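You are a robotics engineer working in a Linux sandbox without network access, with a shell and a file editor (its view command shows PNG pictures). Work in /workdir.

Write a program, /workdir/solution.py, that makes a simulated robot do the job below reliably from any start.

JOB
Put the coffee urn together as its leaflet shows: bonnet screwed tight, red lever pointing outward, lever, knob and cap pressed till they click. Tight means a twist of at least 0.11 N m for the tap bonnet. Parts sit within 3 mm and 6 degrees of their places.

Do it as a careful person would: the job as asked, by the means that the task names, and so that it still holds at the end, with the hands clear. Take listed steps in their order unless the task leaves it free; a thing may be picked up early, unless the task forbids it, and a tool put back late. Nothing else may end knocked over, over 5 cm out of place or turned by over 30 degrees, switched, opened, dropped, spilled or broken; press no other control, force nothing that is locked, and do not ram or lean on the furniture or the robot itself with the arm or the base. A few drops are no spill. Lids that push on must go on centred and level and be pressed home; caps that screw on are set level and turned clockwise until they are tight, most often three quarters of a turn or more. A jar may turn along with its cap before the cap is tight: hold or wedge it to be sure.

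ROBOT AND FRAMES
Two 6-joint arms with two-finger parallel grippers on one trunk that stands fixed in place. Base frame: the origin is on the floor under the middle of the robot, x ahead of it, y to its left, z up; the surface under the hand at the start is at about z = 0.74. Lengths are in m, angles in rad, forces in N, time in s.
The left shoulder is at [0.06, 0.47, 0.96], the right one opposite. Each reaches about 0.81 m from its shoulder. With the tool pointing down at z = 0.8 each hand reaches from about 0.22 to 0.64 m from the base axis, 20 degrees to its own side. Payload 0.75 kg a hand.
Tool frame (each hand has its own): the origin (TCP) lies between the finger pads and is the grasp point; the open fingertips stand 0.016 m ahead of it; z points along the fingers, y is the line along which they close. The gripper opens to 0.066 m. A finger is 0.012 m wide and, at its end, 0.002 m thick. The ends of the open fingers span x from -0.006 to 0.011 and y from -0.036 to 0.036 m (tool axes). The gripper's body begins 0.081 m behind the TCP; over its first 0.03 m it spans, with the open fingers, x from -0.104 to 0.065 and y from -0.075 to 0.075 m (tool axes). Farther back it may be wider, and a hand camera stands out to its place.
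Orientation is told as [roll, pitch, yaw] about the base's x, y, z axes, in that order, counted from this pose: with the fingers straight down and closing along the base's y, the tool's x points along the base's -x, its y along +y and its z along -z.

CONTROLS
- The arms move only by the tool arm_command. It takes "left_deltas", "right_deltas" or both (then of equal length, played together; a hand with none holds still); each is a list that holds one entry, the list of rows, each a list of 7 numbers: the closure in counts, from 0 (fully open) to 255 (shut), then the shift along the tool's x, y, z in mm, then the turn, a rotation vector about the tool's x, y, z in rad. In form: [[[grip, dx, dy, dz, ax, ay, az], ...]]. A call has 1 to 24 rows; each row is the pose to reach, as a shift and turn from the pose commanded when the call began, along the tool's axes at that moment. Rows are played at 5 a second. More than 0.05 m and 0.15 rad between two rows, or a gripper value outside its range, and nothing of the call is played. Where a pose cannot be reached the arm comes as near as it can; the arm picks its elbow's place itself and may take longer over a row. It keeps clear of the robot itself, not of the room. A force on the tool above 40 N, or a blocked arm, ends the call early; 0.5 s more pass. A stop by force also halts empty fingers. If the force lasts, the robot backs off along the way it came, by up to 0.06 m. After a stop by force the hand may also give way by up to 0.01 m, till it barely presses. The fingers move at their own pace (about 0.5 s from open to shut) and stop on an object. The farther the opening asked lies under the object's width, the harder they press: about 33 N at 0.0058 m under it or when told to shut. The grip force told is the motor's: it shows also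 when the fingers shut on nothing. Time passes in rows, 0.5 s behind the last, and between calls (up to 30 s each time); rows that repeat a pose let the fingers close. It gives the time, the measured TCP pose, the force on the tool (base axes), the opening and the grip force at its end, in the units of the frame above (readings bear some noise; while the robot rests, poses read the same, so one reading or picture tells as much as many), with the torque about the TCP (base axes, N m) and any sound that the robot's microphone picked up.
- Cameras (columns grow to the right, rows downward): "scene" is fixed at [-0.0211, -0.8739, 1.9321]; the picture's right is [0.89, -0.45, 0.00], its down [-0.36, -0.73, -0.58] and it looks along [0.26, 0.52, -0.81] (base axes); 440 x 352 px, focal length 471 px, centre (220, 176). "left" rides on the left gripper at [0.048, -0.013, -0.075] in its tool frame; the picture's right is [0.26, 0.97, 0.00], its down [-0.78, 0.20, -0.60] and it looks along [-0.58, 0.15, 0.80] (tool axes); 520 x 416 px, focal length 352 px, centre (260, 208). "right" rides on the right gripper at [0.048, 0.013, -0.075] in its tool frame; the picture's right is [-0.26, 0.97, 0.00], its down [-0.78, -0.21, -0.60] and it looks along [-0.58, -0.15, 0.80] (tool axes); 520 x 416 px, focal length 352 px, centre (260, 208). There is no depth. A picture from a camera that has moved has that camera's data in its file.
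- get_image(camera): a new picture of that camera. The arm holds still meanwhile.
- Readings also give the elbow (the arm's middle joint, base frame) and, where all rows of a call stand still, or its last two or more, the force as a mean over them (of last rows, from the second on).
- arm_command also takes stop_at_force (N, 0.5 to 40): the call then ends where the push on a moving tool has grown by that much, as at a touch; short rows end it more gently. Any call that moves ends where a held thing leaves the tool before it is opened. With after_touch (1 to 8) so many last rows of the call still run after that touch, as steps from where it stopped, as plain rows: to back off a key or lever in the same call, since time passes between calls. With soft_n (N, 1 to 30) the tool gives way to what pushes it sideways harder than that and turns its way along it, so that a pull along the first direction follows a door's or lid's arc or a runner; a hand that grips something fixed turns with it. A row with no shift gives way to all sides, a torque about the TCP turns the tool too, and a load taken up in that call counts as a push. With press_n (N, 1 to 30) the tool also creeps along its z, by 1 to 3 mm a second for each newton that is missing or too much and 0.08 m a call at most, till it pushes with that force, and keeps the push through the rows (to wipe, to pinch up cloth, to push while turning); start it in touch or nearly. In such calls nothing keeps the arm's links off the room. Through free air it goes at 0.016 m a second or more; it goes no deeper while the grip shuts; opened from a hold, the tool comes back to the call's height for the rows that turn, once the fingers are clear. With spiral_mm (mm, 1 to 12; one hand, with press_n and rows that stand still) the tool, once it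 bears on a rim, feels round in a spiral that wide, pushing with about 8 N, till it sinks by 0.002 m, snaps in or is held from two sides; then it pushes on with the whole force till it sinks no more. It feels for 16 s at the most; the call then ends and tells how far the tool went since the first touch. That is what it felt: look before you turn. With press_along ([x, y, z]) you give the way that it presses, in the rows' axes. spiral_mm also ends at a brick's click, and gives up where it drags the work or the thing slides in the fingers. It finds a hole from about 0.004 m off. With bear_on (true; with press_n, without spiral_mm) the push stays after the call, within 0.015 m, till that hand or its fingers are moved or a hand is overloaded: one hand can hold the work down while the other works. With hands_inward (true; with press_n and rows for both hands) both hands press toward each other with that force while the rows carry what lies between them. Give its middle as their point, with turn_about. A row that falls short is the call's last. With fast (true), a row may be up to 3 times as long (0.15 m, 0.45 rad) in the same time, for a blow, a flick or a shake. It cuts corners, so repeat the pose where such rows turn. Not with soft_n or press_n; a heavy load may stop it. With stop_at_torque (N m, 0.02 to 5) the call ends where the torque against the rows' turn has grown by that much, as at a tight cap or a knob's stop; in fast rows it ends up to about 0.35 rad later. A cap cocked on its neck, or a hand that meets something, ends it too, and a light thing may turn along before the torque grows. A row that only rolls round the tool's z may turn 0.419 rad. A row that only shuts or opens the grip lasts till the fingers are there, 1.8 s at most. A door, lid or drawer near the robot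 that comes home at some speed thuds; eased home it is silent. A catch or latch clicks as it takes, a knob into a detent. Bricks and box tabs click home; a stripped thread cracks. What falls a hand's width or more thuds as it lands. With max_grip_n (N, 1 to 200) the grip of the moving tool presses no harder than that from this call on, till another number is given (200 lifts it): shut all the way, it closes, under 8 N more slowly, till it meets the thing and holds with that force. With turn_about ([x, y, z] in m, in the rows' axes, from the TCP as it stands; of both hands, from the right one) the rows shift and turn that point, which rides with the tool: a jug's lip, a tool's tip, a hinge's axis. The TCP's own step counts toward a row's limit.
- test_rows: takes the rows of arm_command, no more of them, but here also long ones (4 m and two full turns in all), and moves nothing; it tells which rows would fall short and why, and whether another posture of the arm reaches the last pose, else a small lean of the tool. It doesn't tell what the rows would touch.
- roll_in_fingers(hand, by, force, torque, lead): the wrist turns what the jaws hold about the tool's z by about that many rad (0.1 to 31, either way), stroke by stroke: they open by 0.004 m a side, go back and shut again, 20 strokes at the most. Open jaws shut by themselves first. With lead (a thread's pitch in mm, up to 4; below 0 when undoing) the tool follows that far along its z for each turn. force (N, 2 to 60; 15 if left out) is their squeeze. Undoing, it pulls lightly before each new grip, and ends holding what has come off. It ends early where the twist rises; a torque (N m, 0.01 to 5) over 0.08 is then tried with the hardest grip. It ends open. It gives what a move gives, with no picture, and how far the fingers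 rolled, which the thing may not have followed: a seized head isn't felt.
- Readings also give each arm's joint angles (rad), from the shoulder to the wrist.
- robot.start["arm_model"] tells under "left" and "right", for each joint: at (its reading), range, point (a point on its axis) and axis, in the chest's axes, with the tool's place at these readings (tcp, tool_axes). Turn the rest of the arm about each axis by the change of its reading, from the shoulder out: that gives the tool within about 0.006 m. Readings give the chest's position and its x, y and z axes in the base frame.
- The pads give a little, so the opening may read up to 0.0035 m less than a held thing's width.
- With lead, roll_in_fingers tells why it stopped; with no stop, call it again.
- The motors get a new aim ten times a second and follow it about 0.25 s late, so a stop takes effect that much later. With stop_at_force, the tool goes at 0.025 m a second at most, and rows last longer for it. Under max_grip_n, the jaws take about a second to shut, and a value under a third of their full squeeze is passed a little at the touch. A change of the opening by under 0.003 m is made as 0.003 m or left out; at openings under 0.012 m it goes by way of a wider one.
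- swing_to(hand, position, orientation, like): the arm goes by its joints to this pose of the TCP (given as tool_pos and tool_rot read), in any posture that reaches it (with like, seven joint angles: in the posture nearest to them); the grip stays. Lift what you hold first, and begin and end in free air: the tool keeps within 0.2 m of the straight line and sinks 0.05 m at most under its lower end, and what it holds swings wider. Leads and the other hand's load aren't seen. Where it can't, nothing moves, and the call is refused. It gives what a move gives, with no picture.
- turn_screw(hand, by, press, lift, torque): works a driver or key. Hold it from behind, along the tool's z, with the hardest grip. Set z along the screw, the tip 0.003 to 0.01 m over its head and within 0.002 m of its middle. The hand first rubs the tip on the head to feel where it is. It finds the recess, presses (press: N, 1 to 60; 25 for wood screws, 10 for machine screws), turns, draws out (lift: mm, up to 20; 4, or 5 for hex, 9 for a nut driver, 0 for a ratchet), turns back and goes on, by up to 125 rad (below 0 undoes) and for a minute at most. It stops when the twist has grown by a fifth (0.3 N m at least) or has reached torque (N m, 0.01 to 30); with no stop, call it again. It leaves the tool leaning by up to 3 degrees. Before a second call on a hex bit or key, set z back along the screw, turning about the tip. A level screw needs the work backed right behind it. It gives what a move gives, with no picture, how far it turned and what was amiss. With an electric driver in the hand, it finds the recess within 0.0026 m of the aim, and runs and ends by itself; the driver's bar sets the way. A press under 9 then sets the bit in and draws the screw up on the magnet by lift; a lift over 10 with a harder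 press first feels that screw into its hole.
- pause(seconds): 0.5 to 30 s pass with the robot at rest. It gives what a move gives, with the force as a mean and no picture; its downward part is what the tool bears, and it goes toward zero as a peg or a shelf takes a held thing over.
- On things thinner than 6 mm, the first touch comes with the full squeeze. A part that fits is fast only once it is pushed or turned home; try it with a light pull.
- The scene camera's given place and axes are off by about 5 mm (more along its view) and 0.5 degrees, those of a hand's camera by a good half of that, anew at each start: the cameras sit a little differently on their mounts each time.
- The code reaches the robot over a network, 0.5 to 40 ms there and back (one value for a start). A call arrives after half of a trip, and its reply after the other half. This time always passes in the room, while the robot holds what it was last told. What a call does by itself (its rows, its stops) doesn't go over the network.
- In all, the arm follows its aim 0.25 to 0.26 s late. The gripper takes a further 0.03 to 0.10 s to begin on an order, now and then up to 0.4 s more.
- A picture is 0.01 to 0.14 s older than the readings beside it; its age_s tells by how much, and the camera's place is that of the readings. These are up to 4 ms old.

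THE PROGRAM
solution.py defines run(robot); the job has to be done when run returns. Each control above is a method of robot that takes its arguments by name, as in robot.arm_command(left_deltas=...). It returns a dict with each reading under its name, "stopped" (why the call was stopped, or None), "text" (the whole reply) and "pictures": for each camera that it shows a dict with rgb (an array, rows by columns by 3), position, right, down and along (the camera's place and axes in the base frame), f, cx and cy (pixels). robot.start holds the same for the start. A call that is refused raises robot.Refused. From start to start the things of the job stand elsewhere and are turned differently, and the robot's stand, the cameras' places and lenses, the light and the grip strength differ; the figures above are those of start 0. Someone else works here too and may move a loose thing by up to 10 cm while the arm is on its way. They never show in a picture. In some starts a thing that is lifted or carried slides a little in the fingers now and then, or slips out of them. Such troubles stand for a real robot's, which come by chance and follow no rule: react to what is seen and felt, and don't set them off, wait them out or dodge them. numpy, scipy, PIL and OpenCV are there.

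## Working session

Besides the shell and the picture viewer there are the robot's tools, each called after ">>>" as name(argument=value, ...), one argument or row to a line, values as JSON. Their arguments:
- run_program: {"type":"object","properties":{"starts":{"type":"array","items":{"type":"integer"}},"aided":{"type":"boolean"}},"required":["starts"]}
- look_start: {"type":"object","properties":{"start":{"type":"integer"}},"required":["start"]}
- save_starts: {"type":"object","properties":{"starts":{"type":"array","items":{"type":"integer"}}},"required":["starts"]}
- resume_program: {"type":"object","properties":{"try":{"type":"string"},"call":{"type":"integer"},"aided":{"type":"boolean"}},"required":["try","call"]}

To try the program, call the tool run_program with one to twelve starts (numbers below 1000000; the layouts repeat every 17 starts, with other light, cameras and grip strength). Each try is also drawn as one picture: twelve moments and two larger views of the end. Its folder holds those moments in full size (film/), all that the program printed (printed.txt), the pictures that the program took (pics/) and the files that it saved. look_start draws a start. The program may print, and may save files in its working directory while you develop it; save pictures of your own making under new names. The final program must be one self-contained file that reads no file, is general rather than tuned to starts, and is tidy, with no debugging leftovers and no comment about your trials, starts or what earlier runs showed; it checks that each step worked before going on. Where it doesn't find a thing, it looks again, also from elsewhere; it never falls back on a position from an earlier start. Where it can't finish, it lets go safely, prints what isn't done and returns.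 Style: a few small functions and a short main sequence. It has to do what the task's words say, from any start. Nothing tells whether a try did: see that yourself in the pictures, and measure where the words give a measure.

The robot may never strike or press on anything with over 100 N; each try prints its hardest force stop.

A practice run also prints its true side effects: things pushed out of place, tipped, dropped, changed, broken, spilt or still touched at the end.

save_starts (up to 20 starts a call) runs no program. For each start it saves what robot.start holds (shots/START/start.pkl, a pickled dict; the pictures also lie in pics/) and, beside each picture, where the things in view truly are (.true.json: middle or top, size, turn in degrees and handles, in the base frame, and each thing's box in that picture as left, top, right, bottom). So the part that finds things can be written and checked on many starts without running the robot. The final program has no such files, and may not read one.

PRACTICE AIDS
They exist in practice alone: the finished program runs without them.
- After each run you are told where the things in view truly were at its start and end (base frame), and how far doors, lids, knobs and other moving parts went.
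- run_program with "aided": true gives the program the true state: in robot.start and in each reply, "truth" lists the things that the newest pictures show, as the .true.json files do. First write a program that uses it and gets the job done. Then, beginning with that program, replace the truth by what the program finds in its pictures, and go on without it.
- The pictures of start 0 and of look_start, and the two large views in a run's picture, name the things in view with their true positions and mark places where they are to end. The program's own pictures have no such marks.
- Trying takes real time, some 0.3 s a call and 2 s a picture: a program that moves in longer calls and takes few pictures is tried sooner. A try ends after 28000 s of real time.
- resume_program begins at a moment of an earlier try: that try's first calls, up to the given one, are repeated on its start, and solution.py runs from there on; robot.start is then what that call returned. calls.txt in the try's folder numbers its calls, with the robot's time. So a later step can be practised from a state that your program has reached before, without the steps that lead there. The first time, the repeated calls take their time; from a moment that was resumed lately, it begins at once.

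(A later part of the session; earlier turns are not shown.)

>>> run_program(
  starts=[119,121,124,127,129,131,132,134],
  aided=true,
)

```text
start 119: the program ran to its end; ended at 2182 s after 1270 calls; force stops 0; side effects: none; picture: runs/035_start119/film.png
truly, at the start (base frame, m): coffee urn middle [0.494, -0.076, 0.827], turned -97.0 degrees; pump tube middle [0.371, -0.421, 0.817], turned 15.0 degrees; grounds basket middle [0.5, -0.32, 0.768], turned -90.0 degrees; water spreader middle [0.286, 0.265, 0.762], turned 107.0 degrees; urn lid middle [0.483, 0.267, 0.763], turned -113.0 degrees; tap plunger middle [0.406, -0.269, 0.777], turned -123.0 degrees; tap spring middle [0.521, -0.402, 0.752], turned -83.0 degrees; gauge seal middle [0.27, -0.444, 0.757], turned 33.0 degrees; gauge tube middle [0.455, -0.45, 0.805], turned -90.0 degrees; sight knob middle [0.336, 0.423, 0.754], turned -78.0 degrees; tap bonnet middle [0.301, -0.55, 0.757], turned -53.0 degrees; tap lever middle [0.274, -0.238, 0.754], turned 176.0 degrees; gauge cap middle [0.286, -0.401, 0.752], turned 6.0 degrees; parts tray middle [0.42, 0.265, 0.746], turned -90.0 degrees; parts tray middle [0.42, -0.365, 0.755], turned -90.0 degrees
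truly, at the end (base frame, m): coffee urn middle [0.492, -0.078, 0.827], turned -98.0 degrees; urn lid middle [0.523, -0.056, 0.927], turned 142.0 degrees; gauge seal middle [0.506, -0.179, 0.8], turned 105.0 degrees; gauge tube middle [0.505, -0.179, 0.847], turned -28.0 degrees; sight knob middle [0.523, -0.056, 0.952], turned 152.0 degrees; tap bonnet middle [0.392, -0.038, 0.821], turned -129.0 degrees; tap lever middle [0.375, -0.037, 0.849], turned -95.0 degrees; gauge cap middle [0.505, -0.179, 0.904], turned 26.0 degrees; parts tray middle [0.418, -0.365, 0.755], turned -90.0 degrees; parts tray middle [0.42, 0.265, 0.746], turned -90.0 degrees
The urn is assembled. | END t2174/2182 01:20:27

start 121: the program ran to its end; ended at 1956 s after 1160 calls; force stops 0; side effects: none; picture: runs/035_start121/film.png
truly, at the start (base frame, m): coffee urn middle [0.417, -0.031, 0.827], turned -98.0 degrees; pump tube middle [0.266, -0.442, 0.817], turned 39.0 degrees; grounds basket middle [0.45, -0.32, 0.768], turned -90.0 degrees; water spreader middle [0.333, 0.241, 0.761], turned -85.0 degrees; urn lid middle [0.48, 0.323, 0.763], turned -85.0 degrees; tap plunger middle [0.196, -0.442, 0.773], turned 166.0 degrees; tap spring middle [0.523, -0.557, 0.748], turned 158.0 degrees; gauge seal middle [0.303, -0.324, 0.757], turned 87.0 degrees; gauge tube middle [0.405, -0.45, 0.805], turned -90.0 degrees; sight knob middle [0.343, 0.4, 0.758], turned -13.0 degrees; tap bonnet middle [0.452, -0.536, 0.757], turned -164.0 degrees; tap lever middle [0.261, -0.287, 0.754], turned -90.0 degrees; gauge cap middle [0.367, -0.306, 0.752], turned -51.0 degrees; parts tray middle [0.419, 0.302, 0.746], turned -85.0 degrees; parts tray middle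 [0.37, -0.365, 0.755], turned -90.0 degrees; coffee urn leaflet middle [0.776, 0.013, 0.873], turned -76.0 degrees
truly, at the end (base frame, m): coffee urn middle [0.414, -0.036, 0.827], turned -95.0 degrees; pump tube middle [0.443, -0.011, 0.851], turned 5.0 degrees; water spreader middle [0.443, -0.011, 0.905], turned 16.0 degrees; urn lid middle [0.442, -0.012, 0.927], turned -41.0 degrees; gauge seal middle [0.433, -0.136, 0.8], turned -121.0 degrees; gauge tube middle [0.433, -0.136, 0.847], turned -15.0 degrees; sight knob middle [0.442, -0.012, 0.952], turned 64.0 degrees; tap bonnet middle [0.311, -0.002, 0.821], turned 142.0 degrees; tap lever middle [0.295, -0.001, 0.849], turned -93.0 degrees; gauge cap middle [0.433, -0.136, 0.904], turned 19.0 degrees; parts tray middle [0.369, -0.366, 0.755], turned -90.0 degrees; parts tray middle [0.419, 0.302, 0.746], turned -85.0 degrees
drop failed there is no way to take the plunger | The urn is assembled. | END t1948/1956 01:12:35

start 124: the program ran to its end; ended at 2787 s after 1412 calls; force stops 0; side effects: urn hat on the floor; picture: runs/035_start124/film.png
truly, at the start (base frame, m): coffee urn middle [0.536, -0.001, 0.827], turned -94.0 degrees; pump tube middle [0.323, -0.41, 0.817], turned 133.0 degrees; grounds basket middle [0.5, -0.27, 0.768], turned -90.0 degrees; water spreader middle [0.317, 0.294, 0.762], turned -91.0 degrees; urn lid middle [0.515, 0.353, 0.763], turned 55.0 degrees; tap plunger middle [0.408, -0.209, 0.777], turned 90.0 degrees; tap spring middle [0.371, -0.471, 0.748], turned 0.0 degrees; gauge seal middle [0.46, -0.51, 0.753], turned -84.0 degrees; gauge tube middle [0.455, -0.4, 0.805], turned -90.0 degrees; sight knob middle [0.27, 0.461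, 0.754], turned 109.0 degrees; tap bonnet middle [0.403, -0.355, 0.761], turned 77.0 degrees; tap lever middle [0.311, -0.237, 0.754], turned -90.0 degrees; gauge cap middle [0.402, -0.256, 0.752], turned 47.0 degrees; parts tray middle [0.453, 0.331, 0.746], turned -93.0 degrees; parts tray middle [0.42, -0.315, 0.755], turned -90.0 degrees
truly, at the end (base frame, m): coffee urn middle [0.532, -0.006, 0.827], turned -90.0 degrees; pump tube middle [0.319, -0.411, 0.817], turned 134.0 degrees; grounds basket middle [0.499, -0.271, 0.768], turned -94.0 degrees; water spreader middle [0.317, 0.294, 0.762], turned -91.0 degrees; urn lid middle [0.511, 0.354, 0.763], turned 54.0 degrees; gauge seal middle [0.56, -0.104, 0.8], turned 39.0 degrees; gauge tube middle [0.56, -0.104, 0.847], turned -28.0 degrees; sight knob middle [0.271, 0.461, 0.754], turned 109.0 degrees; tap bonnet middle [0.427, 0.02, 0.821], turned 139.0 degrees; tap lever middle [0.41, 0.019, 0.849], turned -88.0 degrees; parts tray middle [0.419, -0.317, 0.755], turned -90.0 degrees; parts tray middle [0.453, 0.331, 0.746], turned -93.0 degrees
cap: the cap does not go in | cap: the cap is not on the urn | cap: there is no way to take the cap | cap: there is no way to take the cap | cap: there is no way to take the cap | cap: there is no way to take the cap | cap: the cap was not found | cap: the cap was not found | Not done: cap, pump, basket, spreader, lid, knob. | END t2780/2787 01:28:06

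start 127: the program ran to its end; ended at 1655 s after 719 calls; force stops 0; side effects: none; picture: runs/035_start127/film.png
truly, at the start (base frame, m): coffee urn middle [0.502, 0.02, 0.827], turned -108.0 degrees; pump tube middle [0.558, -0.5, 0.813], turned -57.0 degrees; grounds basket middle [0.5, -0.27, 0.768], turned -90.0 degrees; water spreader middle [0.39, 0.286, 0.761], turned -72.0 degrees; urn lid middle [0.515, 0.397, 0.763], turned -72.0 degrees; tap plunger middle [0.312, -0.197, 0.777], turned -152.0 degrees; tap spring middle [0.451, -0.438, 0.752], turned -63.0 degrees; gauge seal middle [0.614, -0.397, 0.749], turned 106.0 degrees; gauge tube middle [0.455, -0.4, 0.805], turned -90.0 degrees; sight knob middle [0.36, 0.389, 0.758], turned -173.0 degrees; tap bonnet middle [0.304, -0.354, 0.761], turned 70.0 degrees; tap lever middle [0.311, -0.237, 0.754], turned -90.0 degrees; gauge cap middle [0.383, -0.285, 0.752], turned -165.0 degrees; parts tray middle [0.42, -0.315, 0.755], turned -90.0 degrees; parts tray middle [0.461, 0.364, 0.746], turned -72.0 degrees
truly, at the end (base frame, m): coffee urn middle [0.502, 0.02, 0.827], turned -108.0 degrees; pump tube middle [0.452, -0.53, 0.756], turned -77.0 degrees; grounds basket middle [0.498, -0.27, 0.768], turned -90.0 degrees; water spreader middle [0.39, 0.285, 0.761], turned -72.0 degrees; urn lid middle [0.513, 0.398, 0.763], turned -72.0 degrees; tap plunger middle [0.41, 0.077, 0.819], turned 75.0 degrees; tap spring middle [0.429, -0.487, 0.746], turned 2.0 degrees; gauge seal middle [0.613, -0.398, 0.749], turned 107.0 degrees; gauge tube middle [0.454, -0.399, 0.805], turned -95.0 degrees; sight knob middle [0.359, 0.389, 0.758], turned -173.0 degrees; gauge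 cap middle [0.383, -0.284, 0.752], turned -165.0 degrees; parts tray middle [0.419, -0.315, 0.755], turned -90.0 degrees; parts tray middle [0.461, 0.364, 0.746], turned -72.0 degrees
ng | spring: there is no way to take the spring | spring: there is no way to take the spring | spring: there is no way to take the spring | spring: there is no way to take the spring | spring: the spring was not found | spring: the spring was not found | spring: the spring was not found | Not done: spring, bonnet, lever, seal, tube, cap, pump, basket, spreader, lid, knob. | END t1646/1655 01:09:33

start 129: the program ran to its end; ended at 2132 s after 1236 calls; force stops 0; side effects: none; picture: runs/035_start129/film.png
truly, at the start (base frame, m): coffee urn middle [0.486, -0.009, 0.827], turned -92.0 degrees; pump tube middle [0.293, -0.365, 0.817], turned 151.0 degrees; grounds basket middle [0.45, -0.32, 0.768], turned -90.0 degrees; water spreader middle [0.307, 0.261, 0.762], turned 104.0 degrees; urn lid middle [0.48, 0.342, 0.763], turned -83.0 degrees; tap plunger middle [0.318, -0.276, 0.777], turned -45.0 degrees; tap spring middle [0.318, -0.432, 0.752], turned -124.0 degrees; gauge seal middle [0.344, -0.541, 0.753], turned -130.0 degrees; gauge tube middle [0.405, -0.45, 0.805], turned -90.0 degrees; sight knob middle [0.338, 0.372, 0.758], turned -132.0 degrees; tap bonnet middle [0.251, -0.526, 0.757], turned 152.0 degrees; tap lever middle [0.257, -0.264, 0.752], turned 20.0 degrees; gauge cap middle [0.48, -0.528, 0.748], turned -114.0 degrees; parts tray middle [0.37, -0.365, 0.755], turned -90.0 degrees; parts tray middle [0.42, 0.32, 0.746], turned -83.0 degrees
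truly, at the end (base frame, m): coffee urn middle [0.484, -0.011, 0.827], turned -91.0 degrees; water spreader middle [0.511, 0.014, 0.905], turned -5.0 degrees; urn lid middle [0.511, 0.015, 0.927], turned -21.0 degrees; gauge seal middle [0.509, -0.109, 0.8], turned -40.0 degrees; gauge tube middle [0.509, -0.109, 0.847], turned -52.0 degrees; sight knob middle [0.511, 0.015, 0.952], turned 95.0 degrees; tap bonnet middle [0.379, 0.017, 0.821], turned 52.0 degrees; tap lever middle [0.363, 0.017, 0.849], turned -92.0 degrees; gauge cap middle [0.509, -0.109, 0.904], turned -121.0 degrees; parts tray middle [0.369, -0.365, 0.755], turned -90.0 degrees; parts tray middle [0.42, 0.32, 0.746], turned -83.0 degrees
The urn is assembled. | END t2126/2132 01:16:19

start 131: the program ran to its end; ended at 2444 s after 1353 calls; force stops 0; side effects: none; picture: runs/035_start131/film.png
truly, at the start (base frame, m): coffee urn middle [0.547, 0.093, 0.827], turned -89.0 degrees; pump tube middle [0.554, -0.34, 0.817], turned -73.0 degrees; grounds basket middle [0.5, -0.22, 0.768], turned -90.0 degrees; water spreader middle [0.295, 0.35, 0.762], turned 25.0 degrees; urn lid middle [0.494, 0.423, 0.763], turned -80.0 degrees; tap plunger middle [0.39, -0.185, 0.777], turned -90.0 degrees; tap spring middle [0.303, -0.308, 0.752], turned 45.0 degrees; gauge seal middle [0.596, -0.277, 0.753], turned 52.0 degrees; gauge tube middle [0.455, -0.35, 0.805], turned -90.0 degrees; sight knob middle [0.269, 0.517, 0.756], turned 117.0 degrees; tap bonnet middle [0.294, -0.374, 0.761], turned 111.0 degrees; tap lever middle [0.311, -0.187, 0.754], turned -90.0 degrees; gauge cap middle [0.475, -0.385, 0.752], turned 156.0 degrees; parts tray middle [0.42,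 -0.265, 0.755], turned -90.0 degrees; parts tray middle [0.435, 0.397, 0.746], turned -80.0 degrees
truly, at the end (base frame, m): coffee urn middle [0.545, 0.095, 0.827], turned -90.0 degrees; water spreader middle [0.571, 0.122, 0.905], turned -86.0 degrees; urn lid middle [0.573, 0.12, 0.927], turned 167.0 degrees; gauge seal middle [0.571, -0.003, 0.8], turned -68.0 degrees; gauge tube middle [0.572, -0.003, 0.847], turned -30.0 degrees; sight knob middle [0.573, 0.12, 0.952], turned -130.0 degrees; tap bonnet middle [0.44, 0.122, 0.821], turned 23.0 degrees; tap lever middle [0.424, 0.122, 0.849], turned -92.0 degrees; gauge cap middle [0.572, -0.003, 0.904], turned -11.0 degrees; parts tray middle [0.435, 0.397, 0.746], turned -80.0 degrees; parts tray middle [0.419, -0.266, 0.755], turned -90.0 degrees
The urn is assembled. | END t2438/2444 01:22:52

start 132: the program ran to its end; ended at 2579 s after 1313 calls; force stops 0; side effects: none; picture: runs/035_start132/film.png
truly, at the start (base frame, m): coffee urn middle [0.556, 0.036, 0.827], turned -89.0 degrees; pump tube middle [0.648, -0.453, 0.813], turned -124.0 degrees; grounds basket middle [0.537, -0.251, 0.768], turned -89.0 degrees; water spreader middle [0.362, 0.357, 0.762], turned 168.0 degrees; urn lid middle [0.589, 0.384, 0.764], turned 8.0 degrees; tap plunger middle [0.298, -0.222, 0.773], turned 107.0 degrees; tap spring middle [0.621, -0.369, 0.752], turned -16.0 degrees; gauge seal middle [0.465, -0.372, 0.757], turned 146.0 degrees; gauge tube middle [0.505, -0.35, 0.805], turned -90.0 degrees; sight knob middle [0.371, 0.476, 0.758], turned 11.0 degrees; tap bonnet middle [0.433, -0.281, 0.761], turned 172.0 degrees; tap lever middle [0.33, -0.154, 0.754], turned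 -88.0 degrees; gauge cap middle [0.405, -0.451, 0.748], turned 175.0 degrees; parts tray middle [0.47, -0.265, 0.755], turned -90.0 degrees
truly, at the end (base frame, m): coffee urn middle [0.554, 0.033, 0.827], turned -87.0 degrees; pump tube middle [0.597, -0.548, 0.75], turned 102.0 degrees; grounds basket middle [0.534, -0.253, 0.768], turned -85.0 degrees; water spreader middle [0.361, 0.357, 0.762], turned 168.0 degrees; urn lid middle [0.579, 0.383, 0.763], turned 8.0 degrees; gauge seal middle [0.587, -0.063, 0.8], turned 116.0 degrees; gauge tube middle [0.587, -0.063, 0.847], turned -116.0 degrees; tap bonnet middle [0.447, 0.053, 0.821], turned -130.0 degrees; tap lever middle [0.431, 0.052, 0.849], turned -86.0 degrees; gauge cap middle [0.587, -0.063, 0.904], turned 102.0 degrees; parts tray middle [0.508, 0.381, 0.746], turned -94.0 degrees; parts tray middle [0.469, -0.265, 0.755], turned -90.0 degrees
pump: the pump was not found | pump: the pump is not where it was | pump: there is no way to take the pump | pump: there is no way to take the pump | pump: there is no way to take the pump | pump: the pump was not found | pump: the pump was not found | pump: the pump was not found | Not done: pump, basket, spreader, lid, knob. | END t2579/2575 01:22:52

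start 134: the program ran to its end; ended at 1896 s after 732 calls; force stops 0; side effects: urn lever on the floor; picture: runs/035_start134/film.png
truly, at the start (base frame, m): coffee urn middle [0.55, -0.011, 0.827], turned -104.0 degrees; pump tube middle [0.376, -0.341, 0.817], turned 72.0 degrees; grounds basket middle [0.55, -0.27, 0.768], turned -90.0 degrees; water spreader middle [0.394, 0.332, 0.762], turned 56.0 degrees; urn lid middle [0.576, 0.348, 0.763], turned -93.0 degrees; tap plunger middle [0.353, -0.214, 0.777], turned -97.0 degrees; tap spring middle [0.458, -0.427, 0.752], turned -1.0 degrees; gauge seal middle [0.425, -0.479, 0.749], turned 9.0 degrees; gauge tube middle [0.505, -0.4, 0.805], turned -90.0 degrees; sight knob middle [0.422, 0.453, 0.758], turned -126.0 degrees; tap bonnet middle [0.341, -0.415, 0.761], turned 114.0 degrees; tap lever middle [0.314, -0.181, 0.754], turned 4.0 degrees; gauge cap middle [0.492, -0.357, 0.752], turned 52.0 degrees; parts tray middle [0.513, 0.337, 0.746], turned -93.0 degrees; parts tray middle [0.47, -0.315, 0.755], turned -90.0 degrees
truly, at the end (base frame, m): coffee urn middle [0.55, -0.011, 0.827], turned -104.0 degrees; pump tube middle [0.376, -0.339, 0.817], turned 67.0 degrees; grounds basket middle [0.55, -0.27, 0.768], turned -90.0 degrees; water spreader middle [0.394, 0.333, 0.762], turned 63.0 degrees; urn lid middle [0.575, 0.349, 0.763], turned -93.0 degrees; tap plunger middle [0.455, 0.039, 0.819], turned -11.0 degrees; tap spring middle [0.548, -0.412, 0.75], turned -84.0 degrees; gauge seal middle [0.362, -0.491, 0.749], turned 11.0 degrees; gauge tube middle [0.566, -0.422, 0.75], turned 103.0 degrees; sight knob middle [0.419, 0.455, 0.758], turned -126.0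 degrees; tap bonnet middle [0.343, -0.415, 0.761], turned 114.0 degrees; gauge cap middle [0.491, -0.357, 0.752], turned 52.0 degrees; parts tray middle [0.47, -0.315, 0.755], turned -90.0 degrees; parts tray middle [0.513, 0.337, 0.746], turned -93.0 degrees
o take the spring | spring: there is no way to take the spring | spring: there is no way to take the spring | spring: there is no way to take the spring | spring: there is no way to take the spring | spring: there is no way to take the spring | spring: there is no way to take the spring | Not done: spring, bonnet, lever, seal, tube, cap, pump, basket, spreader, lid, knob. | END t1889/1896 01:16:47
```

```bash
cd /workdir; for s in 124; do grep -v "  fit" runs/035_start$s/trace.txt | cut -c1-200 | awk '/^== tube/{p=1} p' | head -120; done
```

```text
== tube t1472/1460 01:03:19
  expect tube v163 0.42
 EXAM tube v163 q0.42 lean 0/0 at [ 452.0 -403.0  806.0] err [-3.0 -2.0  1.0] tv163
 route right c0.6 tilt 20 None
  expect urn v166 0.59
  expect tube v167 0.56
  expect tube v168 0.55
 grip w10.6 g25.9
  hold err [-1.2 -0.3  3.3] lean 1/0 w10.6
  hold err [-1.3  0.5  2.5] lean 0/0 w10.6
 lowered r left [-0.4 -0.1  2.1] F [-5.8 -2.7 -0.9]
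 engaged h44.1 lat [-0.5 -0.4]
  push r 2 left [-0.0  0.2  1.5] F [3.9 2.8 9.9] w10.6
  push r 4 left [-0.2  0.5  1.4] F [-1.7 -0.3  9.4] w10.6
  push r 7 left [-0.4  1.0  1.3] F [-1.0  1.5 12.4] w10.6
  expect urn v173 0.58
 INSPECT tube True 0.22 d[ 0.4  0.1 -1.7] lean 0.4 yaw -0 fast False TRUE v173 d[ 0.0  0.0 -0.0] tilt 0 yaw 60 urn [559.0  20.0] -90.0 0
== cap t1554/1487 01:05:04
  expect cap v175 0.71
 EXAM cap v175 q0.71 lean 0/180 at [ 427.0 -229.0  756.0] err [-1.0 -1.0  4.0] tv175
 route right c0.4 tilt 20 None
  expect urn v178 0.50
  expect cap v179 0.71
  expect cap v180 0.66
 grip w18.2 g26.2
  hold err [-0.1 -1.3  4.6] lean 1/179 w18.2
  hold err [-0.3 -0.8  4.0] lean 1/179 w18.2
 lowered r left [ 0.1  0.4 19.9] F [5.5 3.4 2.2]
  hold err [-0.6 -0.6  4.1] lean 1/179 w17.9
 lowered r left [ 0.3  0.8 19.6] F [-1.1 -1.9  2.6]
 lowered r left [ 0.6  0.6 19.5] F [3.7 3.9 3.6]
 lowered r left [ 0.5  0.9 19.5] F [-2.0 -1.1  2.8]
 lowered r left [ 1.2  0.6 19.6] F [3.4 2.3 2.1]
 lowered r left [ 0.2  1.0 19.7] F [2.8 3.0 0.8]
 lowered r left [ 0.5  1.2 19.8] F [3.7 3.6 1.7]
 lowered r left [ 0.6 -0.0 19.7] F [-1.8  0.1  2.2]
cap: the cap does not go in
  hold err [-1.4  1.3  5.8] lean 1/179 w17.9
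 lowered r left [-0.2  0.7  9.5] F [2.2 3.7 2.2]
STOCK t1773/1814 01:11:05 missing [] ["cap off 3 fallen False {'name': 'gauge cap', 'centre': [0.287, 0.078, 0.748], 'size': [0.02, 0.02, 0.017], 'yaw': -33.0, 'tilt': 180, 'foot_top_z': [0.74, 0.757]
== cap t1773/1814 01:11:05
  expect cap v207 0.57
 EXAM cap v207 q0.57 lean 1/180 at [291.0  78.0 748.0] err [ 4.0 -0.0  0.0] tv207
 route right c0.4 tilt 20 None
  expect urn v210 0.49
  expect cap v211 0.53
  expect cap v212 0.38
 grip w18.8 g26.2
  hold err [ 5.6  1.4 -3.5] lean 3/180 w18.8
  hold err [ 6.2  2.0 -3.2] lean 0/178 w18.8
 lowered r left [ 0.4  0.8 12.8] F [-2.7 -2.3 -0.8]
 engaged h162.9 lat [0.5 0.9]
  push r 2 left [ 0.9  0.7 12.6] F [2.5 2.9 8.1] w18.8
  push r 5 left [ 1.0 -0.1 11.6] F [ 3.5  2.1 10.5] w18.8
  push r 6 left [-0.0 -1.2  9.7] F [-1.1 -0.4  8.5] w18.8
  push r 6 left [-3.7 -4.1 -6.0] F [ 0.8 -0.5  1.5] w18.8
  TEXT 1911.1 None ['heard: thud, thud']
  expect urn v217 0.53
 INSPECT cap False 0.05 d[ 0.1 -0.0 -0.2] lean 0.1 yaw -0 fast False TRUE v217 d[ 900.0  497.0 -894.5] tilt 87 yaw 89 urn [559.0  20.0] -90.0 0
cap: the cap is not on the urn
STOCK t1967/2009 01:14:40 missing [] ["cap off 1160 fallen False {'name': 'gauge cap', 'centre': [-0.341, -0.601, 0.01], 'size': [0.02, 0.02, 0.017], 'yaw': -1.0, 'tilt': 87, 'foot_top_z': [-0.004, 0.
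== cap t1967/2009 01:14:40
  expect urn v240 0.45
 INSPECT cap False 0.26 d[ 0.5  0.2 -1.8] lean 0.2 yaw -0 fast False TRUE v240 d[ 900.0  497.0 -894.5] tilt 87 yaw 89 urn [559.0  20.0] -90.0 0
  expect cap v242 0.70
 EXAM cap v242 q0.70 lean 90/87 at [356.0 327.0 753.0] err [697.0 928.0 743.0] tv242
cap: there is no way to take the cap
STOCK t2140/2184 01:18:05 missing [] ["cap off 1158 fallen True {'name': 'gauge cap', 'centre': [-0.341, -0.601, 0.01], 'size': [0.02, 0.02, 0.017], 'yaw': -1.0, 'tilt': 87, 'foot_top_z': [-0.004, 0.0
== cap t2140/2184 01:18:05
  expect cap v264 0.68
 EXAM cap v264 q0.68 lean 87/87 at [338.0 339.0 753.0] err [679.0 940.0 743.0] tv264
cap: there is no way to take the cap
STOCK t2292/2334 01:21:03 missing [] ["cap off 1160 fallen True {'name': 'gauge cap', 'centre': [-0.341, -0.601, 0.01], 'size': [0.02, 0.02, 0.017], 'yaw': -1.0, 'tilt': 87, 'foot_top_z': [-0.004, 0.0
== cap t2292/2334 01:21:03
  expect cap v286 0.64
 EXAM cap v286 q0.64 lean 88/87 at [342.0 337.0 753.0] err [683.0 938.0 743.0] tv286
cap: there is no way to take the cap
STOCK t2437/2478 01:23:23 missing [] ["cap off 1157 fallen True {'name': 'gauge cap', 'centre': [-0.341, -0.601, 0.01], 'size': [0.02, 0.02, 0.017], 'yaw': -1.0, 'tilt': 87, 'foot_top_z': [-0.004, 0.0
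== cap t2437/2478 01:23:23
  expect cap v308 0.66
 EXAM cap v308 q0.66 lean 88/87 at [342.0 337.0 754.0] err [683.0 938.0 744.0] tv308
cap: there is no way to take the cap
STOCK t2584/2627 01:25:55 missing [] ["cap off 1100 fallen False {'name': 'gauge cap', 'centre': [-0.341, -0.601, 0.01], 'size': [0.02, 0.02, 0.017], 'yaw': -1.0, 'tilt': 87, 'foot_top_z': [-0.004, 0.
== cap t2584/2627 01:25:55
  expect cap v330 0.00
 EXAM cap v330 q0.00 lean 5/87 at [348.0 257.0 753.0] err [689.0 858.0 743.0] tv330
cap: the cap was not found
STOCK t2710/2752 01:27:44 missing [] ["cap off 1121 fallen False {'name': 'gauge cap', 'centre': [-0.341, -0.601, 0.01], 'size': [0.02, 0.02, 0.017], 'yaw': -1.0, 'tilt': 87, 'foot_top_z': [-0.004, 0.
== cap t2710/2752 01:27:44
  expect cap v352 0.00
 EXAM cap v352 q0.00 lean 5/87 at [361.0 273.0 751.0] err [702.0 874.0 741.0] tv352
cap: the cap was not found
Not done: cap, pump, basket, spreader, lid, knob.
END t2780/2787 01:28:06
```

```bash
cd /workdir; for s in 119 121 124 127 129 131 132 134; do echo "=== $s"; grep -h "MOVED\|^STOCK\|EXAM\|drop failed" runs/035_start$s/trace.txt | cut -c1-170 | head -34; done
```

```text
=== 119
STOCK t60/102 00:32:54 missing [] []
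  MOVED bonnet v25->v26 [-1.0 10.0  0.0] to [ 300.0 -540.0  757.0] tilt 0
  MOVED lever v27->v28 [ -2.0 -23.0   0.0] to [ 272.0 -261.0  754.0] tilt 0
  MOVED seal v29->v30 [20.0 -2.0 -4.0] to [ 290.0 -447.0  753.0] tilt 90
STOCK t480/524 00:42:27 missing [] []
 EXAM plunger v65 q0.67 lean 0/0 at [ 405.0 -268.0  777.0] err [-1.0  2.0  0.0] tv65
 EXAM spring v77 q0.55 lean 2/0 at [ 519.0 -401.0  752.0] err [-2.0  1.0  0.0] tv77
 EXAM bonnet v90 q0.67 lean 2/0 at [ 299.0 -540.0  757.0] err [-1.0  0.0  0.0] tv90
 EXAM lever v125 q0.55 lean 6/0 at [ 269.0 -260.0  755.0] err [-3.0  1.0  1.0] tv125
 EXAM seal v143 q0.60 lean 91/90 at [ 288.0 -447.0  754.0] err [-1.0  0.0  1.0] tv143
 EXAM seal v148 q0.54 lean 91/90 at [ 284.0 -139.0  751.0] err [-3.0  1.0  2.0] tv148
 EXAM seal v154 q0.65 lean 1/0 at [ 285.0 -139.0  754.0] err [-3.0  2.0  1.0] tv154
 EXAM tube v169 q0.45 lean 0/0 at [ 452.0 -449.0  806.0] err [-2.0  1.0  1.0] tv169
 EXAM cap v181 q0.51 lean 1/0 at [ 282.0 -400.0  752.0] err [-1.0  1.0  0.0] tv181
 EXAM pump v193 q0.63 lean 0/0 at [ 366.0 -422.0  818.0] err [-2.0 -0.0  1.0] tv193
 EXAM basket v204 q0.62 lean 0/0 at [ 495.0 -319.0  769.0] err [-3.0  1.0  1.0] tv204
 EXAM spreader v216 q0.70 lean 1/1 at [287.0 266.0 762.0] err [1.0 1.0 0.0] tv216
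 EXAM lid v228 q0.75 lean 0/0 at [483.0 270.0 764.0] err [1.0 2.0 1.0] tv228
 EXAM knob v240 q0.49 lean 1/0 at [339.0 426.0 754.0] err [-0.0  2.0 -0.0] tv240
=== 121
STOCK t61/104 00:32:30 missing [] []
drop failed there is no way to take the plunger
  MOVED bonnet v23->v24 [ 5.0 11.0  0.0] to [ 457.0 -525.0  757.0] tilt 0
STOCK t442/487 00:39:40 missing [] []
 EXAM plunger v63 q0.69 lean 0/0 at [ 195.0 -442.0  772.0] err [-1.0  0.0 -1.0] tv63
 EXAM spring v75 q0.41 lean 1/0 at [ 523.0 -557.0  747.0] err [-1.0 -0.0 -1.0] tv75
 EXAM bonnet v87 q0.68 lean 2/0 at [ 456.0 -526.0  756.0] err [-1.0 -1.0 -1.0] tv87
 EXAM lever v122 q0.61 lean 4/0 at [ 259.0 -285.0  755.0] err [-1.0  1.0  1.0] tv122
 EXAM seal v134 q0.70 lean 1/0 at [ 300.0 -325.0  758.0] err [-1.0  1.0  1.0] tv134
 EXAM tube v149 q0.63 lean 1/0 at [ 402.0 -451.0  806.0] err [-2.0  0.0  1.0] tv149
 EXAM cap v162 q0.64 lean 0/0 at [ 365.0 -306.0  752.0] err [-1.0  1.0 -0.0] tv162
 EXAM pump v174 q0.68 lean 0/0 at [ 262.0 -444.0  817.0] err [-1.0 -1.0  0.0] tv174
 EXAM basket v185 q0.66 lean 0/0 at [ 445.0 -321.0  768.0] err [-1.0  0.0 -0.0] tv185
 EXAM spreader v198 q0.73 lean 0/0 at [332.0 238.0 761.0] err [-1.0 -3.0  0.0] tv198
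 EXAM lid v210 q0.75 lean 0/0 at [478.0 320.0 764.0] err [-0.0 -3.0  1.0] tv210
 EXAM knob v222 q0.81 lean 0/0 at [342.0 398.0 760.0] err [-1.0 -2.0  2.0] tv222
=== 124
STOCK t59/102 00:33:00 missing [] []
  MOVED plunger v21->v22 [  8.0  62.0 -25.0] to [ 416.0 -147.0  752.0] tilt 83
  MOVED seal v29->v30 [ 11.0 -20.0  -4.0] to [ 471.0 -530.0  749.0] tilt 90
  MOVED cap v33->v34 [27.0 29.0  0.0] to [ 429.0 -228.0  752.0] tilt 180
STOCK t478/522 00:42:24 missing [] ["cap off 2 fallen False {'name': 'gauge cap', 'centre': [0.429, -0.228, 0.752], 'size': [0.02, 0.02, 0.017], 'yaw': -133.0, 'tilt': 18
 EXAM plunger v65 q0.60 lean 81/83 at [ 414.0 -148.0  755.0] err [-2.0 -1.0  3.0] tv65
 EXAM plunger v70 q0.60 lean 1/0 at [290.0 -20.0 776.0] err [-1.0  1.0  3.0] tv70
 EXAM spring v82 q0.42 lean 2/0 at [ 370.0 -471.0  748.0] err [-0.0  0.0 -0.0] tv82
 EXAM bonnet v95 q0.57 lean 2/0 at [ 401.0 -356.0  762.0] err [-2.0 -0.0  1.0] tv95
  MOVED plunger v126->v127 [-3.0 -5.0  0.0] to [427.0  20.0 819.0] tilt 0
  MOVED spring v126->v127 [-3.0 -5.0  0.0] to [427.0  20.0 824.0] tilt 0
  MOVED bonnet v126->v127 [-3.0 -6.0  0.0] to [427.0  20.0 821.0] tilt 0
 EXAM lever v130 q0.57 lean 3/0 at [ 310.0 -239.0  756.0] err [-1.0  0.0  2.0] tv130
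 EXAM seal v143 q0.64 lean 89/90 at [ 469.0 -531.0  751.0] err [-2.0 -1.0  2.0] tv143
 EXAM seal v148 q0.69 lean 1/0 at [286.0 -17.0 758.0] err [-2.0  1.0  5.0] tv148
 EXAM tube v163 q0.42 lean 0/0 at [ 452.0 -403.0  806.0] err [-3.0 -2.0  1.0] tv163
 EXAM cap v175 q0.71 lean 0/180 at [ 427.0 -229.0  756.0] err [-1.0 -1.0  4.0] tv175
STOCK t1773/1814 01:11:05 missing [] ["cap off 3 fallen False {'name': 'gauge cap', 'centre': [0.287, 0.078, 0.748], 'size': [0.02, 0.02, 0.017], 'yaw': -33.0, 'tilt': 18
 EXAM cap v207 q0.57 lean 1/180 at [291.0  78.0 748.0] err [ 4.0 -0.0  0.0] tv207
STOCK t1967/2009 01:14:40 missing [] ["cap off 1160 fallen False {'name': 'gauge cap', 'centre': [-0.341, -0.601, 0.01], 'size': [0.02, 0.02, 0.017], 'yaw': -1.0, 'tilt':
 EXAM cap v242 q0.70 lean 90/87 at [356.0 327.0 753.0] err [697.0 928.0 743.0] tv242
STOCK t2140/2184 01:18:05 missing [] ["cap off 1158 fallen True {'name': 'gauge cap', 'centre': [-0.341, -0.601, 0.01], 'size': [0.02, 0.02, 0.017], 'yaw': -1.0, 'tilt': 
 EXAM cap v264 q0.68 lean 87/87 at [338.0 339.0 753.0] err [679.0 940.0 743.0] tv264
STOCK t2292/2334 01:21:03 missing [] ["cap off 1160 fallen True {'name': 'gauge cap', 'centre': [-0.341, -0.601, 0.01], 'size': [0.02, 0.02, 0.017], 'yaw': -1.0, 'tilt': 
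 EXAM cap v286 q0.64 lean 88/87 at [342.0 337.0 753.0] err [683.0 938.0 743.0] tv286
STOCK t2437/2478 01:23:23 missing [] ["cap off 1157 fallen True {'name': 'gauge cap', 'centre': [-0.341, -0.601, 0.01], 'size': [0.02, 0.02, 0.017], 'yaw': -1.0, 'tilt': 
 EXAM cap v308 q0.66 lean 88/87 at [342.0 337.0 754.0] err [683.0 938.0 744.0] tv308
STOCK t2584/2627 01:25:55 missing [] ["cap off 1100 fallen False {'name': 'gauge cap', 'centre': [-0.341, -0.601, 0.01], 'size': [0.02, 0.02, 0.017], 'yaw': -1.0, 'tilt':
 EXAM cap v330 q0.00 lean 5/87 at [348.0 257.0 753.0] err [689.0 858.0 743.0] tv330
STOCK t2710/2752 01:27:44 missing [] ["cap off 1121 fallen False {'name': 'gauge cap', 'centre': [-0.341, -0.601, 0.01], 'size': [0.02, 0.02, 0.017], 'yaw': -1.0, 'tilt':
 EXAM cap v352 q0.00 lean 5/87 at [361.0 273.0 751.0] err [702.0 874.0 741.0] tv352
=== 127
STOCK t59/102 00:32:48 missing [] []
  MOVED lever v27->v28 [-8.0  5.0  3.0] to [ 303.0 -232.0  757.0] tilt 18
  MOVED spring v23->v30 [-22.0 -49.0  -6.0] to [ 429.0 -487.0  746.0] tilt 90
  MOVED pump v35->v36 [-106.0  -30.0  -57.0] to [ 452.0 -530.0  756.0] tilt 98
STOCK t487/531 00:43:50 missing [] ["spring off 803 fallen True {'name': 'tap spring', 'centre': [0.429, -0.487, 0.746], 'size': [0.013, 0.013, 0.016], 'yaw': 2.0, 'tilt'
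 EXAM plunger v65 q0.69 lean 1/0 at [ 309.0 -197.0  777.0] err [-0.0 -0.0  0.0] tv65
 EXAM spring v78 q0.66 lean 88/90 at [417.0 325.0 751.0] err [-12.0 812.0   5.0] tv52
STOCK t800/842 00:50:29 missing [] ["spreader off 9 fallen False {'name': 'water spreader', 'centre': [0.39, 0.285, 0.761], 'size': [0.114, 0.114, 0.019], 'yaw': -72.0, '
 EXAM spring v100 q0.57 lean 86/90 at [427.0 313.0 751.0] err [ -2.0 800.0   5.0] tv98
STOCK t940/984 00:53:47 missing [] ["spring off 806 fallen True {'name': 'tap spring', 'centre': [0.429, -0.487, 0.746], 'size': [0.013, 0.013, 0.016], 'yaw': 2.0, 'tilt'
 EXAM spring v122 q0.70 lean 89/90 at [430.0 310.0 752.0] err [  1.0 797.0   6.0] tv108
STOCK t1082/1125 00:57:52 missing [] ["spring off 790 fallen True {'name': 'tap spring', 'centre': [0.429, -0.487, 0.746], 'size': [0.013, 0.013, 0.016], 'yaw': 2.0, 'til
 EXAM spring v144 q0.65 lean 86/90 at [437.0 290.0 752.0] err [  8.0 777.0   6.0] tv131
STOCK t1220/1262 01:01:51 missing [] ["spring off 775 fallen True {'name': 'tap spring', 'centre': [0.429, -0.487, 0.746], 'size': [0.013, 0.013, 0.016], 'yaw': 2.0, 'til
 EXAM spring v166 q0.60 lean 81/90 at [437.0 276.0 754.0] err [  8.0 763.0   8.0] tv152
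STOCK t1360/1402 01:05:24 missing [] ["spring off 765 fallen True {'name': 'tap spring', 'centre': [0.429, -0.487, 0.746], 'size': [0.013, 0.013, 0.016], 'yaw': 2.0, 'til
 EXAM spring v188 q0.00 lean 81/90 at [437.0 278.0 754.0] err [  8.0 765.0   8.0] tv174
STOCK t1472/1515 01:07:10 missing [] ["spring off 764 fallen True {'name': 'tap spring', 'centre': [0.429, -0.487, 0.746], 'size': [0.013, 0.013, 0.016], 'yaw': 2.0, 'til
 EXAM spring v210 q0.00 lean 81/90 at [436.0 277.0 754.0] err [  7.0 764.0   8.0] tv197
STOCK t1585/1628 01:09:12 missing [] ["spreader off 8 fallen False {'name': 'water spreader', 'centre': [0.39, 0.285, 0.761], 'size': [0.114, 0.114, 0.019], 'yaw': -72.0,
 EXAM spring v232 q0.00 lean 81/90 at [435.0 270.0 754.0] err [  6.0 757.0   8.0] tv218
=== 129
STOCK t60/103 00:32:42 missing [] []
  MOVED bonnet v25->v26 [6.0 8.0 0.0] to [ 257.0 -518.0  757.0] tilt 0
  MOVED lever v27->v28 [ 4.0 -4.0  0.0] to [ 261.0 -268.0  752.0] tilt 15
  MOVED seal v29->v30 [-12.0  18.0  -4.0] to [ 332.0 -523.0  749.0] tilt 90
STOCK t488/533 00:40:55 missing [] []
 EXAM plunger v65 q0.69 lean 1/0 at [ 316.0 -276.0  776.0] err [ 1.0  1.0 -1.0] tv65
 EXAM spring v77 q0.51 lean 1/0 at [ 320.0 -432.0  752.0] err [ 0.0  1.0 -0.0] tv77
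 EXAM bonnet v89 q0.70 lean 2/0 at [ 257.0 -518.0  757.0] err [ 0.0 -0.0 -0.0] tv89
 EXAM lever v124 q0.63 lean 13/15 at [ 261.0 -267.0  752.0] err [-0.0  1.0  0.0] tv124
 EXAM seal v140 q0.61 lean 90/90 at [ 332.0 -522.0  750.0] err [0.0 1.0 1.0] tv140
 EXAM seal v145 q0.70 lean 1/180 at [259.0 -79.0 754.0] err [0.0 1.0 1.0] tv145
 EXAM tube v160 q0.48 lean 1/0 at [ 404.0 -450.0  804.0] err [-1.0  0.0 -1.0] tv160
 EXAM cap v172 q0.51 lean 0/0 at [ 481.0 -528.0  749.0] err [-0.0 -0.0  1.0] tv172
 EXAM pump v184 q0.66 lean 0/0 at [ 292.0 -366.0  817.0] err [ 0.0  0.0 -0.0] tv184
 EXAM basket v195 q0.66 lean 0/0 at [ 449.0 -320.0  767.0] err [ 0.0  0.0 -1.0] tv195
 EXAM spreader v207 q0.66 lean 0/1 at [308.0 258.0 762.0] err [ 1.0 -2.0 -0.0] tv207
 EXAM lid v219 q0.70 lean 1/0 at [484.0 337.0 764.0] err [ 1.0 -2.0  1.0] tv219
 EXAM knob v231 q0.72 lean 0/0 at [339.0 369.0 759.0] err [ 0.0 -2.0  1.0] tv231
=== 131
STOCK t59/103 00:33:05 missing [] []
  MOVED plunger v21->v22 [-36.0 -85.0 -21.0] to [ 354.0 -270.0  756.0] tilt 83
  MOVED seal v29->v30 [28.0 31.0  0.0] to [ 624.0 -246.0  753.0] tilt 180
  MOVED cap v33->v34 [22.0 23.0  2.0] to [ 496.0 -362.0  754.0] tilt 90
  MOVED lid v41->v42 [-12.0  -4.0   0.0] to [482.0 419.0 763.0] tilt 0
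  MOVED knob v43->v44 [-39.0  29.0   2.0] to [230.0 546.0 758.0] tilt 90
STOCK t476/522 00:43:49 missing [] ["seal off 4 fallen False {'name': 'gauge seal', 'centre': [0.624, -0.246, 0.753], 'size': [0.02, 0.02, 0.027], 'yaw': -133.0, 'tilt': 
 EXAM plunger v65 q0.62 lean 80/83 at [ 349.0 -269.0  758.0] err [-4.0  2.0  2.0] tv65
 EXAM plunger v70 q0.61 lean 0/0 at [316.0  82.0 774.0] err [5.0 3.0 1.0] tv70
 EXAM spring v82 q0.53 lean 2/0 at [ 298.0 -307.0  752.0] err [-3.0  2.0 -0.0] tv82
 EXAM bonnet v94 q0.55 lean 2/0 at [ 291.0 -372.0  761.0] err [-4.0  0.0  0.0] tv94
 EXAM lever v132 q0.58 lean 3/0 at [ 307.0 -184.0  756.0] err [-4.0  1.0  2.0] tv132
 EXAM seal v147 q0.68 lean 1/180 at [ 621.0 -243.0  754.0] err [-3.0  3.0  1.0] tv147
 EXAM tube v162 q0.51 lean 0/0 at [ 450.0 -350.0  805.0] err [-4.0  0.0  0.0] tv162
 EXAM cap v174 q0.52 lean 88/90 at [ 493.0 -360.0  754.0] err [-3.0  2.0 -0.0] tv174
 EXAM cap v180 q0.49 lean 86/87 at [393.0  70.0 751.0] err [4.0 5.0 1.0] tv180
 EXAM cap v186 q0.42 lean 0/0 at [390.0  63.0 749.0] err [4.0 5.0 1.0] tv186
 EXAM pump v197 q0.66 lean 0/0 at [ 549.0 -340.0  818.0] err [-3.0  1.0  1.0] tv197
 EXAM basket v211 q0.63 lean 0/0 at [ 494.0 -219.0  769.0] err [-4.0  1.0  1.0] tv211
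 EXAM spreader v226 q0.66 lean 1/1 at [297.0 353.0 762.0] err [3.0 4.0 0.0] tv226
 EXAM lid v238 q0.72 lean 0/0 at [484.0 425.0 764.0] err [2.0 6.0 1.0] tv238
 EXAM knob v250 q0.32 lean 89/90 at [231.0 551.0 758.0] err [ 1.0  5.0 -0.0] tv250
 EXAM knob v255 q0.29 lean 89/90 at [322.0 179.0 758.0] err [ 4.0  3.0 -0.0] tv255
 EXAM knob v260 q0.36 lean 0/0 at [312.0 180.0 755.0] err [4.0 4.0 1.0] tv260
=== 132
STOCK t61/103 00:32:49 missing [] []
  MOVED pump v35->v36 [-51.0 -95.0 -63.0] to [ 597.0 -548.0  750.0] tilt 103
  MOVED lid v41->v42 [-9.0 -1.0 -1.0] to [579.0 383.0 763.0] tilt 0
STOCK t494/538 00:42:46 missing [] ["spreader off 10 fallen False {'name': 'water spreader', 'centre': [0.361, 0.357, 0.762], 'size': [0.114, 0.114, 0.019], 'yaw': 168.0,
 EXAM plunger v65 q0.70 lean 1/0 at [ 297.0 -217.0  773.0] err [-2.0  4.0 -0.0] tv65
 EXAM spring v77 q0.57 lean 1/0 at [ 619.0 -366.0  753.0] err [-2.0  4.0  1.0] tv77
 EXAM bonnet v92 q0.59 lean 2/0 at [ 429.0 -278.0  761.0] err [-2.0  3.0  0.0] tv92
 EXAM lever v129 q0.59 lean 3/0 at [ 325.0 -152.0  755.0] err [-3.0  3.0  1.0] tv129
 EXAM seal v145 q0.69 lean 1/0 at [ 463.0 -368.0  759.0] err [-1.0  4.0  2.0] tv145
 EXAM tube v160 q0.50 lean 0/0 at [ 503.0 -346.0  806.0] err [-2.0  4.0  1.0] tv160
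 EXAM cap v172 q0.45 lean 1/0 at [ 403.0 -448.0  749.0] err [-1.0  4.0  1.0] tv172
 EXAM pump v184 q0.25 lean 95/103 at [355.0 385.0 764.0] err [-242.0  933.0   14.0] tv184
STOCK t1675/1716 01:07:16 missing [] ["pump off 912 fallen True {'name': 'pump tube', 'centre': [0.597, -0.548, 0.75], 'size': [0.05, 0.05, 0.146], 'yaw': 102.0, 'tilt': 
 EXAM pump v206 q0.33 lean 96/103 at [378.0 342.0 764.0] err [-219.0  890.0   14.0] tv206
STOCK t1828/1872 01:10:25 missing [] ["spreader off 10 fallen False {'name': 'water spreader', 'centre': [0.361, 0.357, 0.762], 'size': [0.114, 0.114, 0.019], 'yaw': 168.
 EXAM pump v230 q0.39 lean 101/103 at [ 597.0 -544.0  749.0] err [ 0.0  4.0 -1.0] tv230
STOCK t1976/2019 01:13:06 missing [] ["spreader off 9 fallen False {'name': 'water spreader', 'centre': [0.361, 0.357, 0.762], 'size': [0.114, 0.114, 0.019], 'yaw': 168.0
 EXAM pump v252 q0.45 lean 102/103 at [ 597.0 -545.0  750.0] err [-0.0  3.0  0.0] tv252
STOCK t2113/2154 01:15:47 missing [] []
 EXAM pump v274 q0.45 lean 103/103 at [ 597.0 -544.0  751.0] err [-0.0  4.0  1.0] tv274
STOCK t2250/2291 01:18:46 missing [] ["pump off 1052 fallen True {'name': 'pump tube', 'centre': [0.597, -0.548, 0.75], 'size': [0.05, 0.05, 0.146], 'yaw': 102.0, 'tilt':
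 EXAM pump v296 q0.25 lean 99/103 at [350.0 471.0 757.0] err [-247.0 1019.0    7.0] tv296
STOCK t2379/2422 01:20:44 missing [] ["pump off 554 fallen False {'name': 'pump tube', 'centre': [0.597, -0.548, 0.75], 'size': [0.05, 0.05, 0.146], 'yaw': 102.0, 'tilt':
 EXAM pump v319 q0.14 lean 97/103 at [690.0  -4.0 761.0] err [ 93.0 544.0  11.0] tv319
STOCK t2502/2544 01:22:30 missing [] ["pump off 29 fallen False {'name': 'pump tube', 'centre': [0.597, -0.548, 0.75], 'size': [0.05, 0.05, 0.146], 'yaw': 102.0, 'tilt': 
 EXAM pump v341 q0.22 lean 100/103 at [ 608.0 -526.0  750.0] err [11.0 22.0  0.0] tv341
=== 134
STOCK t61/104 00:32:18 missing [] []
  MOVED lever v27->v28 [ -59.0  -57.0 -746.0] to [ 255.0 -238.0    8.0] tilt 90
  MOVED seal v29->v30 [-63.0 -12.0   0.0] to [ 362.0 -491.0  749.0] tilt 90
  MOVED tube v31->v32 [ 61.0 -22.0 -55.0] to [ 566.0 -422.0  750.0] tilt 90
STOCK t559/603 00:44:06 missing ['lever'] []
 EXAM plunger v65 q0.72 lean 0/0 at [ 351.0 -216.0  778.0] err [-1.0 -0.0  1.0] tv65
 EXAM spring v78 q0.57 lean 2/0 at [ 457.0 -427.0  752.0] err [-1.0  0.0  0.0] tv78
  MOVED spring v83->v84 [90.0 15.0 -2.0] to [ 548.0 -412.0  750.0] tilt 90
STOCK t829/870 00:49:19 missing ['lever'] ["spreader off 13 fallen False {'name': 'water spreader', 'centre': [0.394, 0.333, 0.762], 'size': [0.114, 0.114, 0.019], 'yaw':
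 EXAM spring v105 q0.50 lean 94/90 at [ 545.0 -427.0  750.0] err [ -3.0 -15.0  -0.0] tv105
STOCK t986/1028 00:53:21 missing ['lever'] ["spreader off 9 fallen False {'name': 'water spreader', 'centre': [0.394, 0.333, 0.762], 'size': [0.114, 0.114, 0.019], 'yaw':
 EXAM spring v127 q0.50 lean 95/90 at [ 545.0 -427.0  750.0] err [ -3.0 -15.0   0.0] tv127
STOCK t1144/1187 00:57:45 missing ['lever'] ["spreader off 10 fallen False {'name': 'water spreader', 'centre': [0.394, 0.333, 0.762], 'size': [0.114, 0.114, 0.019], 'yaw
 EXAM spring v149 q0.49 lean 95/90 at [ 544.0 -427.0  751.0] err [ -4.0 -15.0   1.0] tv149
STOCK t1302/1344 01:02:50 missing ['lever'] ["spreader off 14 fallen False {'name': 'water spreader', 'centre': [0.394, 0.333, 0.762], 'size': [0.114, 0.114, 0.019], 'yaw
 EXAM spring v171 q0.50 lean 94/90 at [ 545.0 -427.0  750.0] err [ -3.0 -15.0  -0.0] tv171
STOCK t1458/1500 01:06:50 missing ['lever'] ["spreader off 10 fallen False {'name': 'water spreader', 'centre': [0.394, 0.333, 0.762], 'size': [0.114, 0.114, 0.019], 'yaw
 EXAM spring v193 q0.52 lean 75/90 at [369.0 293.0 753.0] err [-179.0  705.0    3.0] tv193
STOCK t1618/1661 01:11:09 missing ['lever'] ["spreader off 9 fallen False {'name': 'water spreader', 'centre': [0.394, 0.333, 0.762], 'size': [0.114, 0.114, 0.019], 'yaw'
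 EXAM spring v215 q0.72 lean 67/90 at [367.0 294.0 755.0] err [-181.0  706.0    5.0] tv215
STOCK t1779/1822 01:14:52 missing ['lever'] ["spreader off 15 fallen False {'name': 'water spreader', 'centre': [0.394, 0.333, 0.762], 'size': [0.114, 0.114, 0.019], 'yaw
 EXAM spring v237 q0.54 lean 89/90 at [362.0 301.0 750.0] err [-186.0  713.0    0.0] tv237
```

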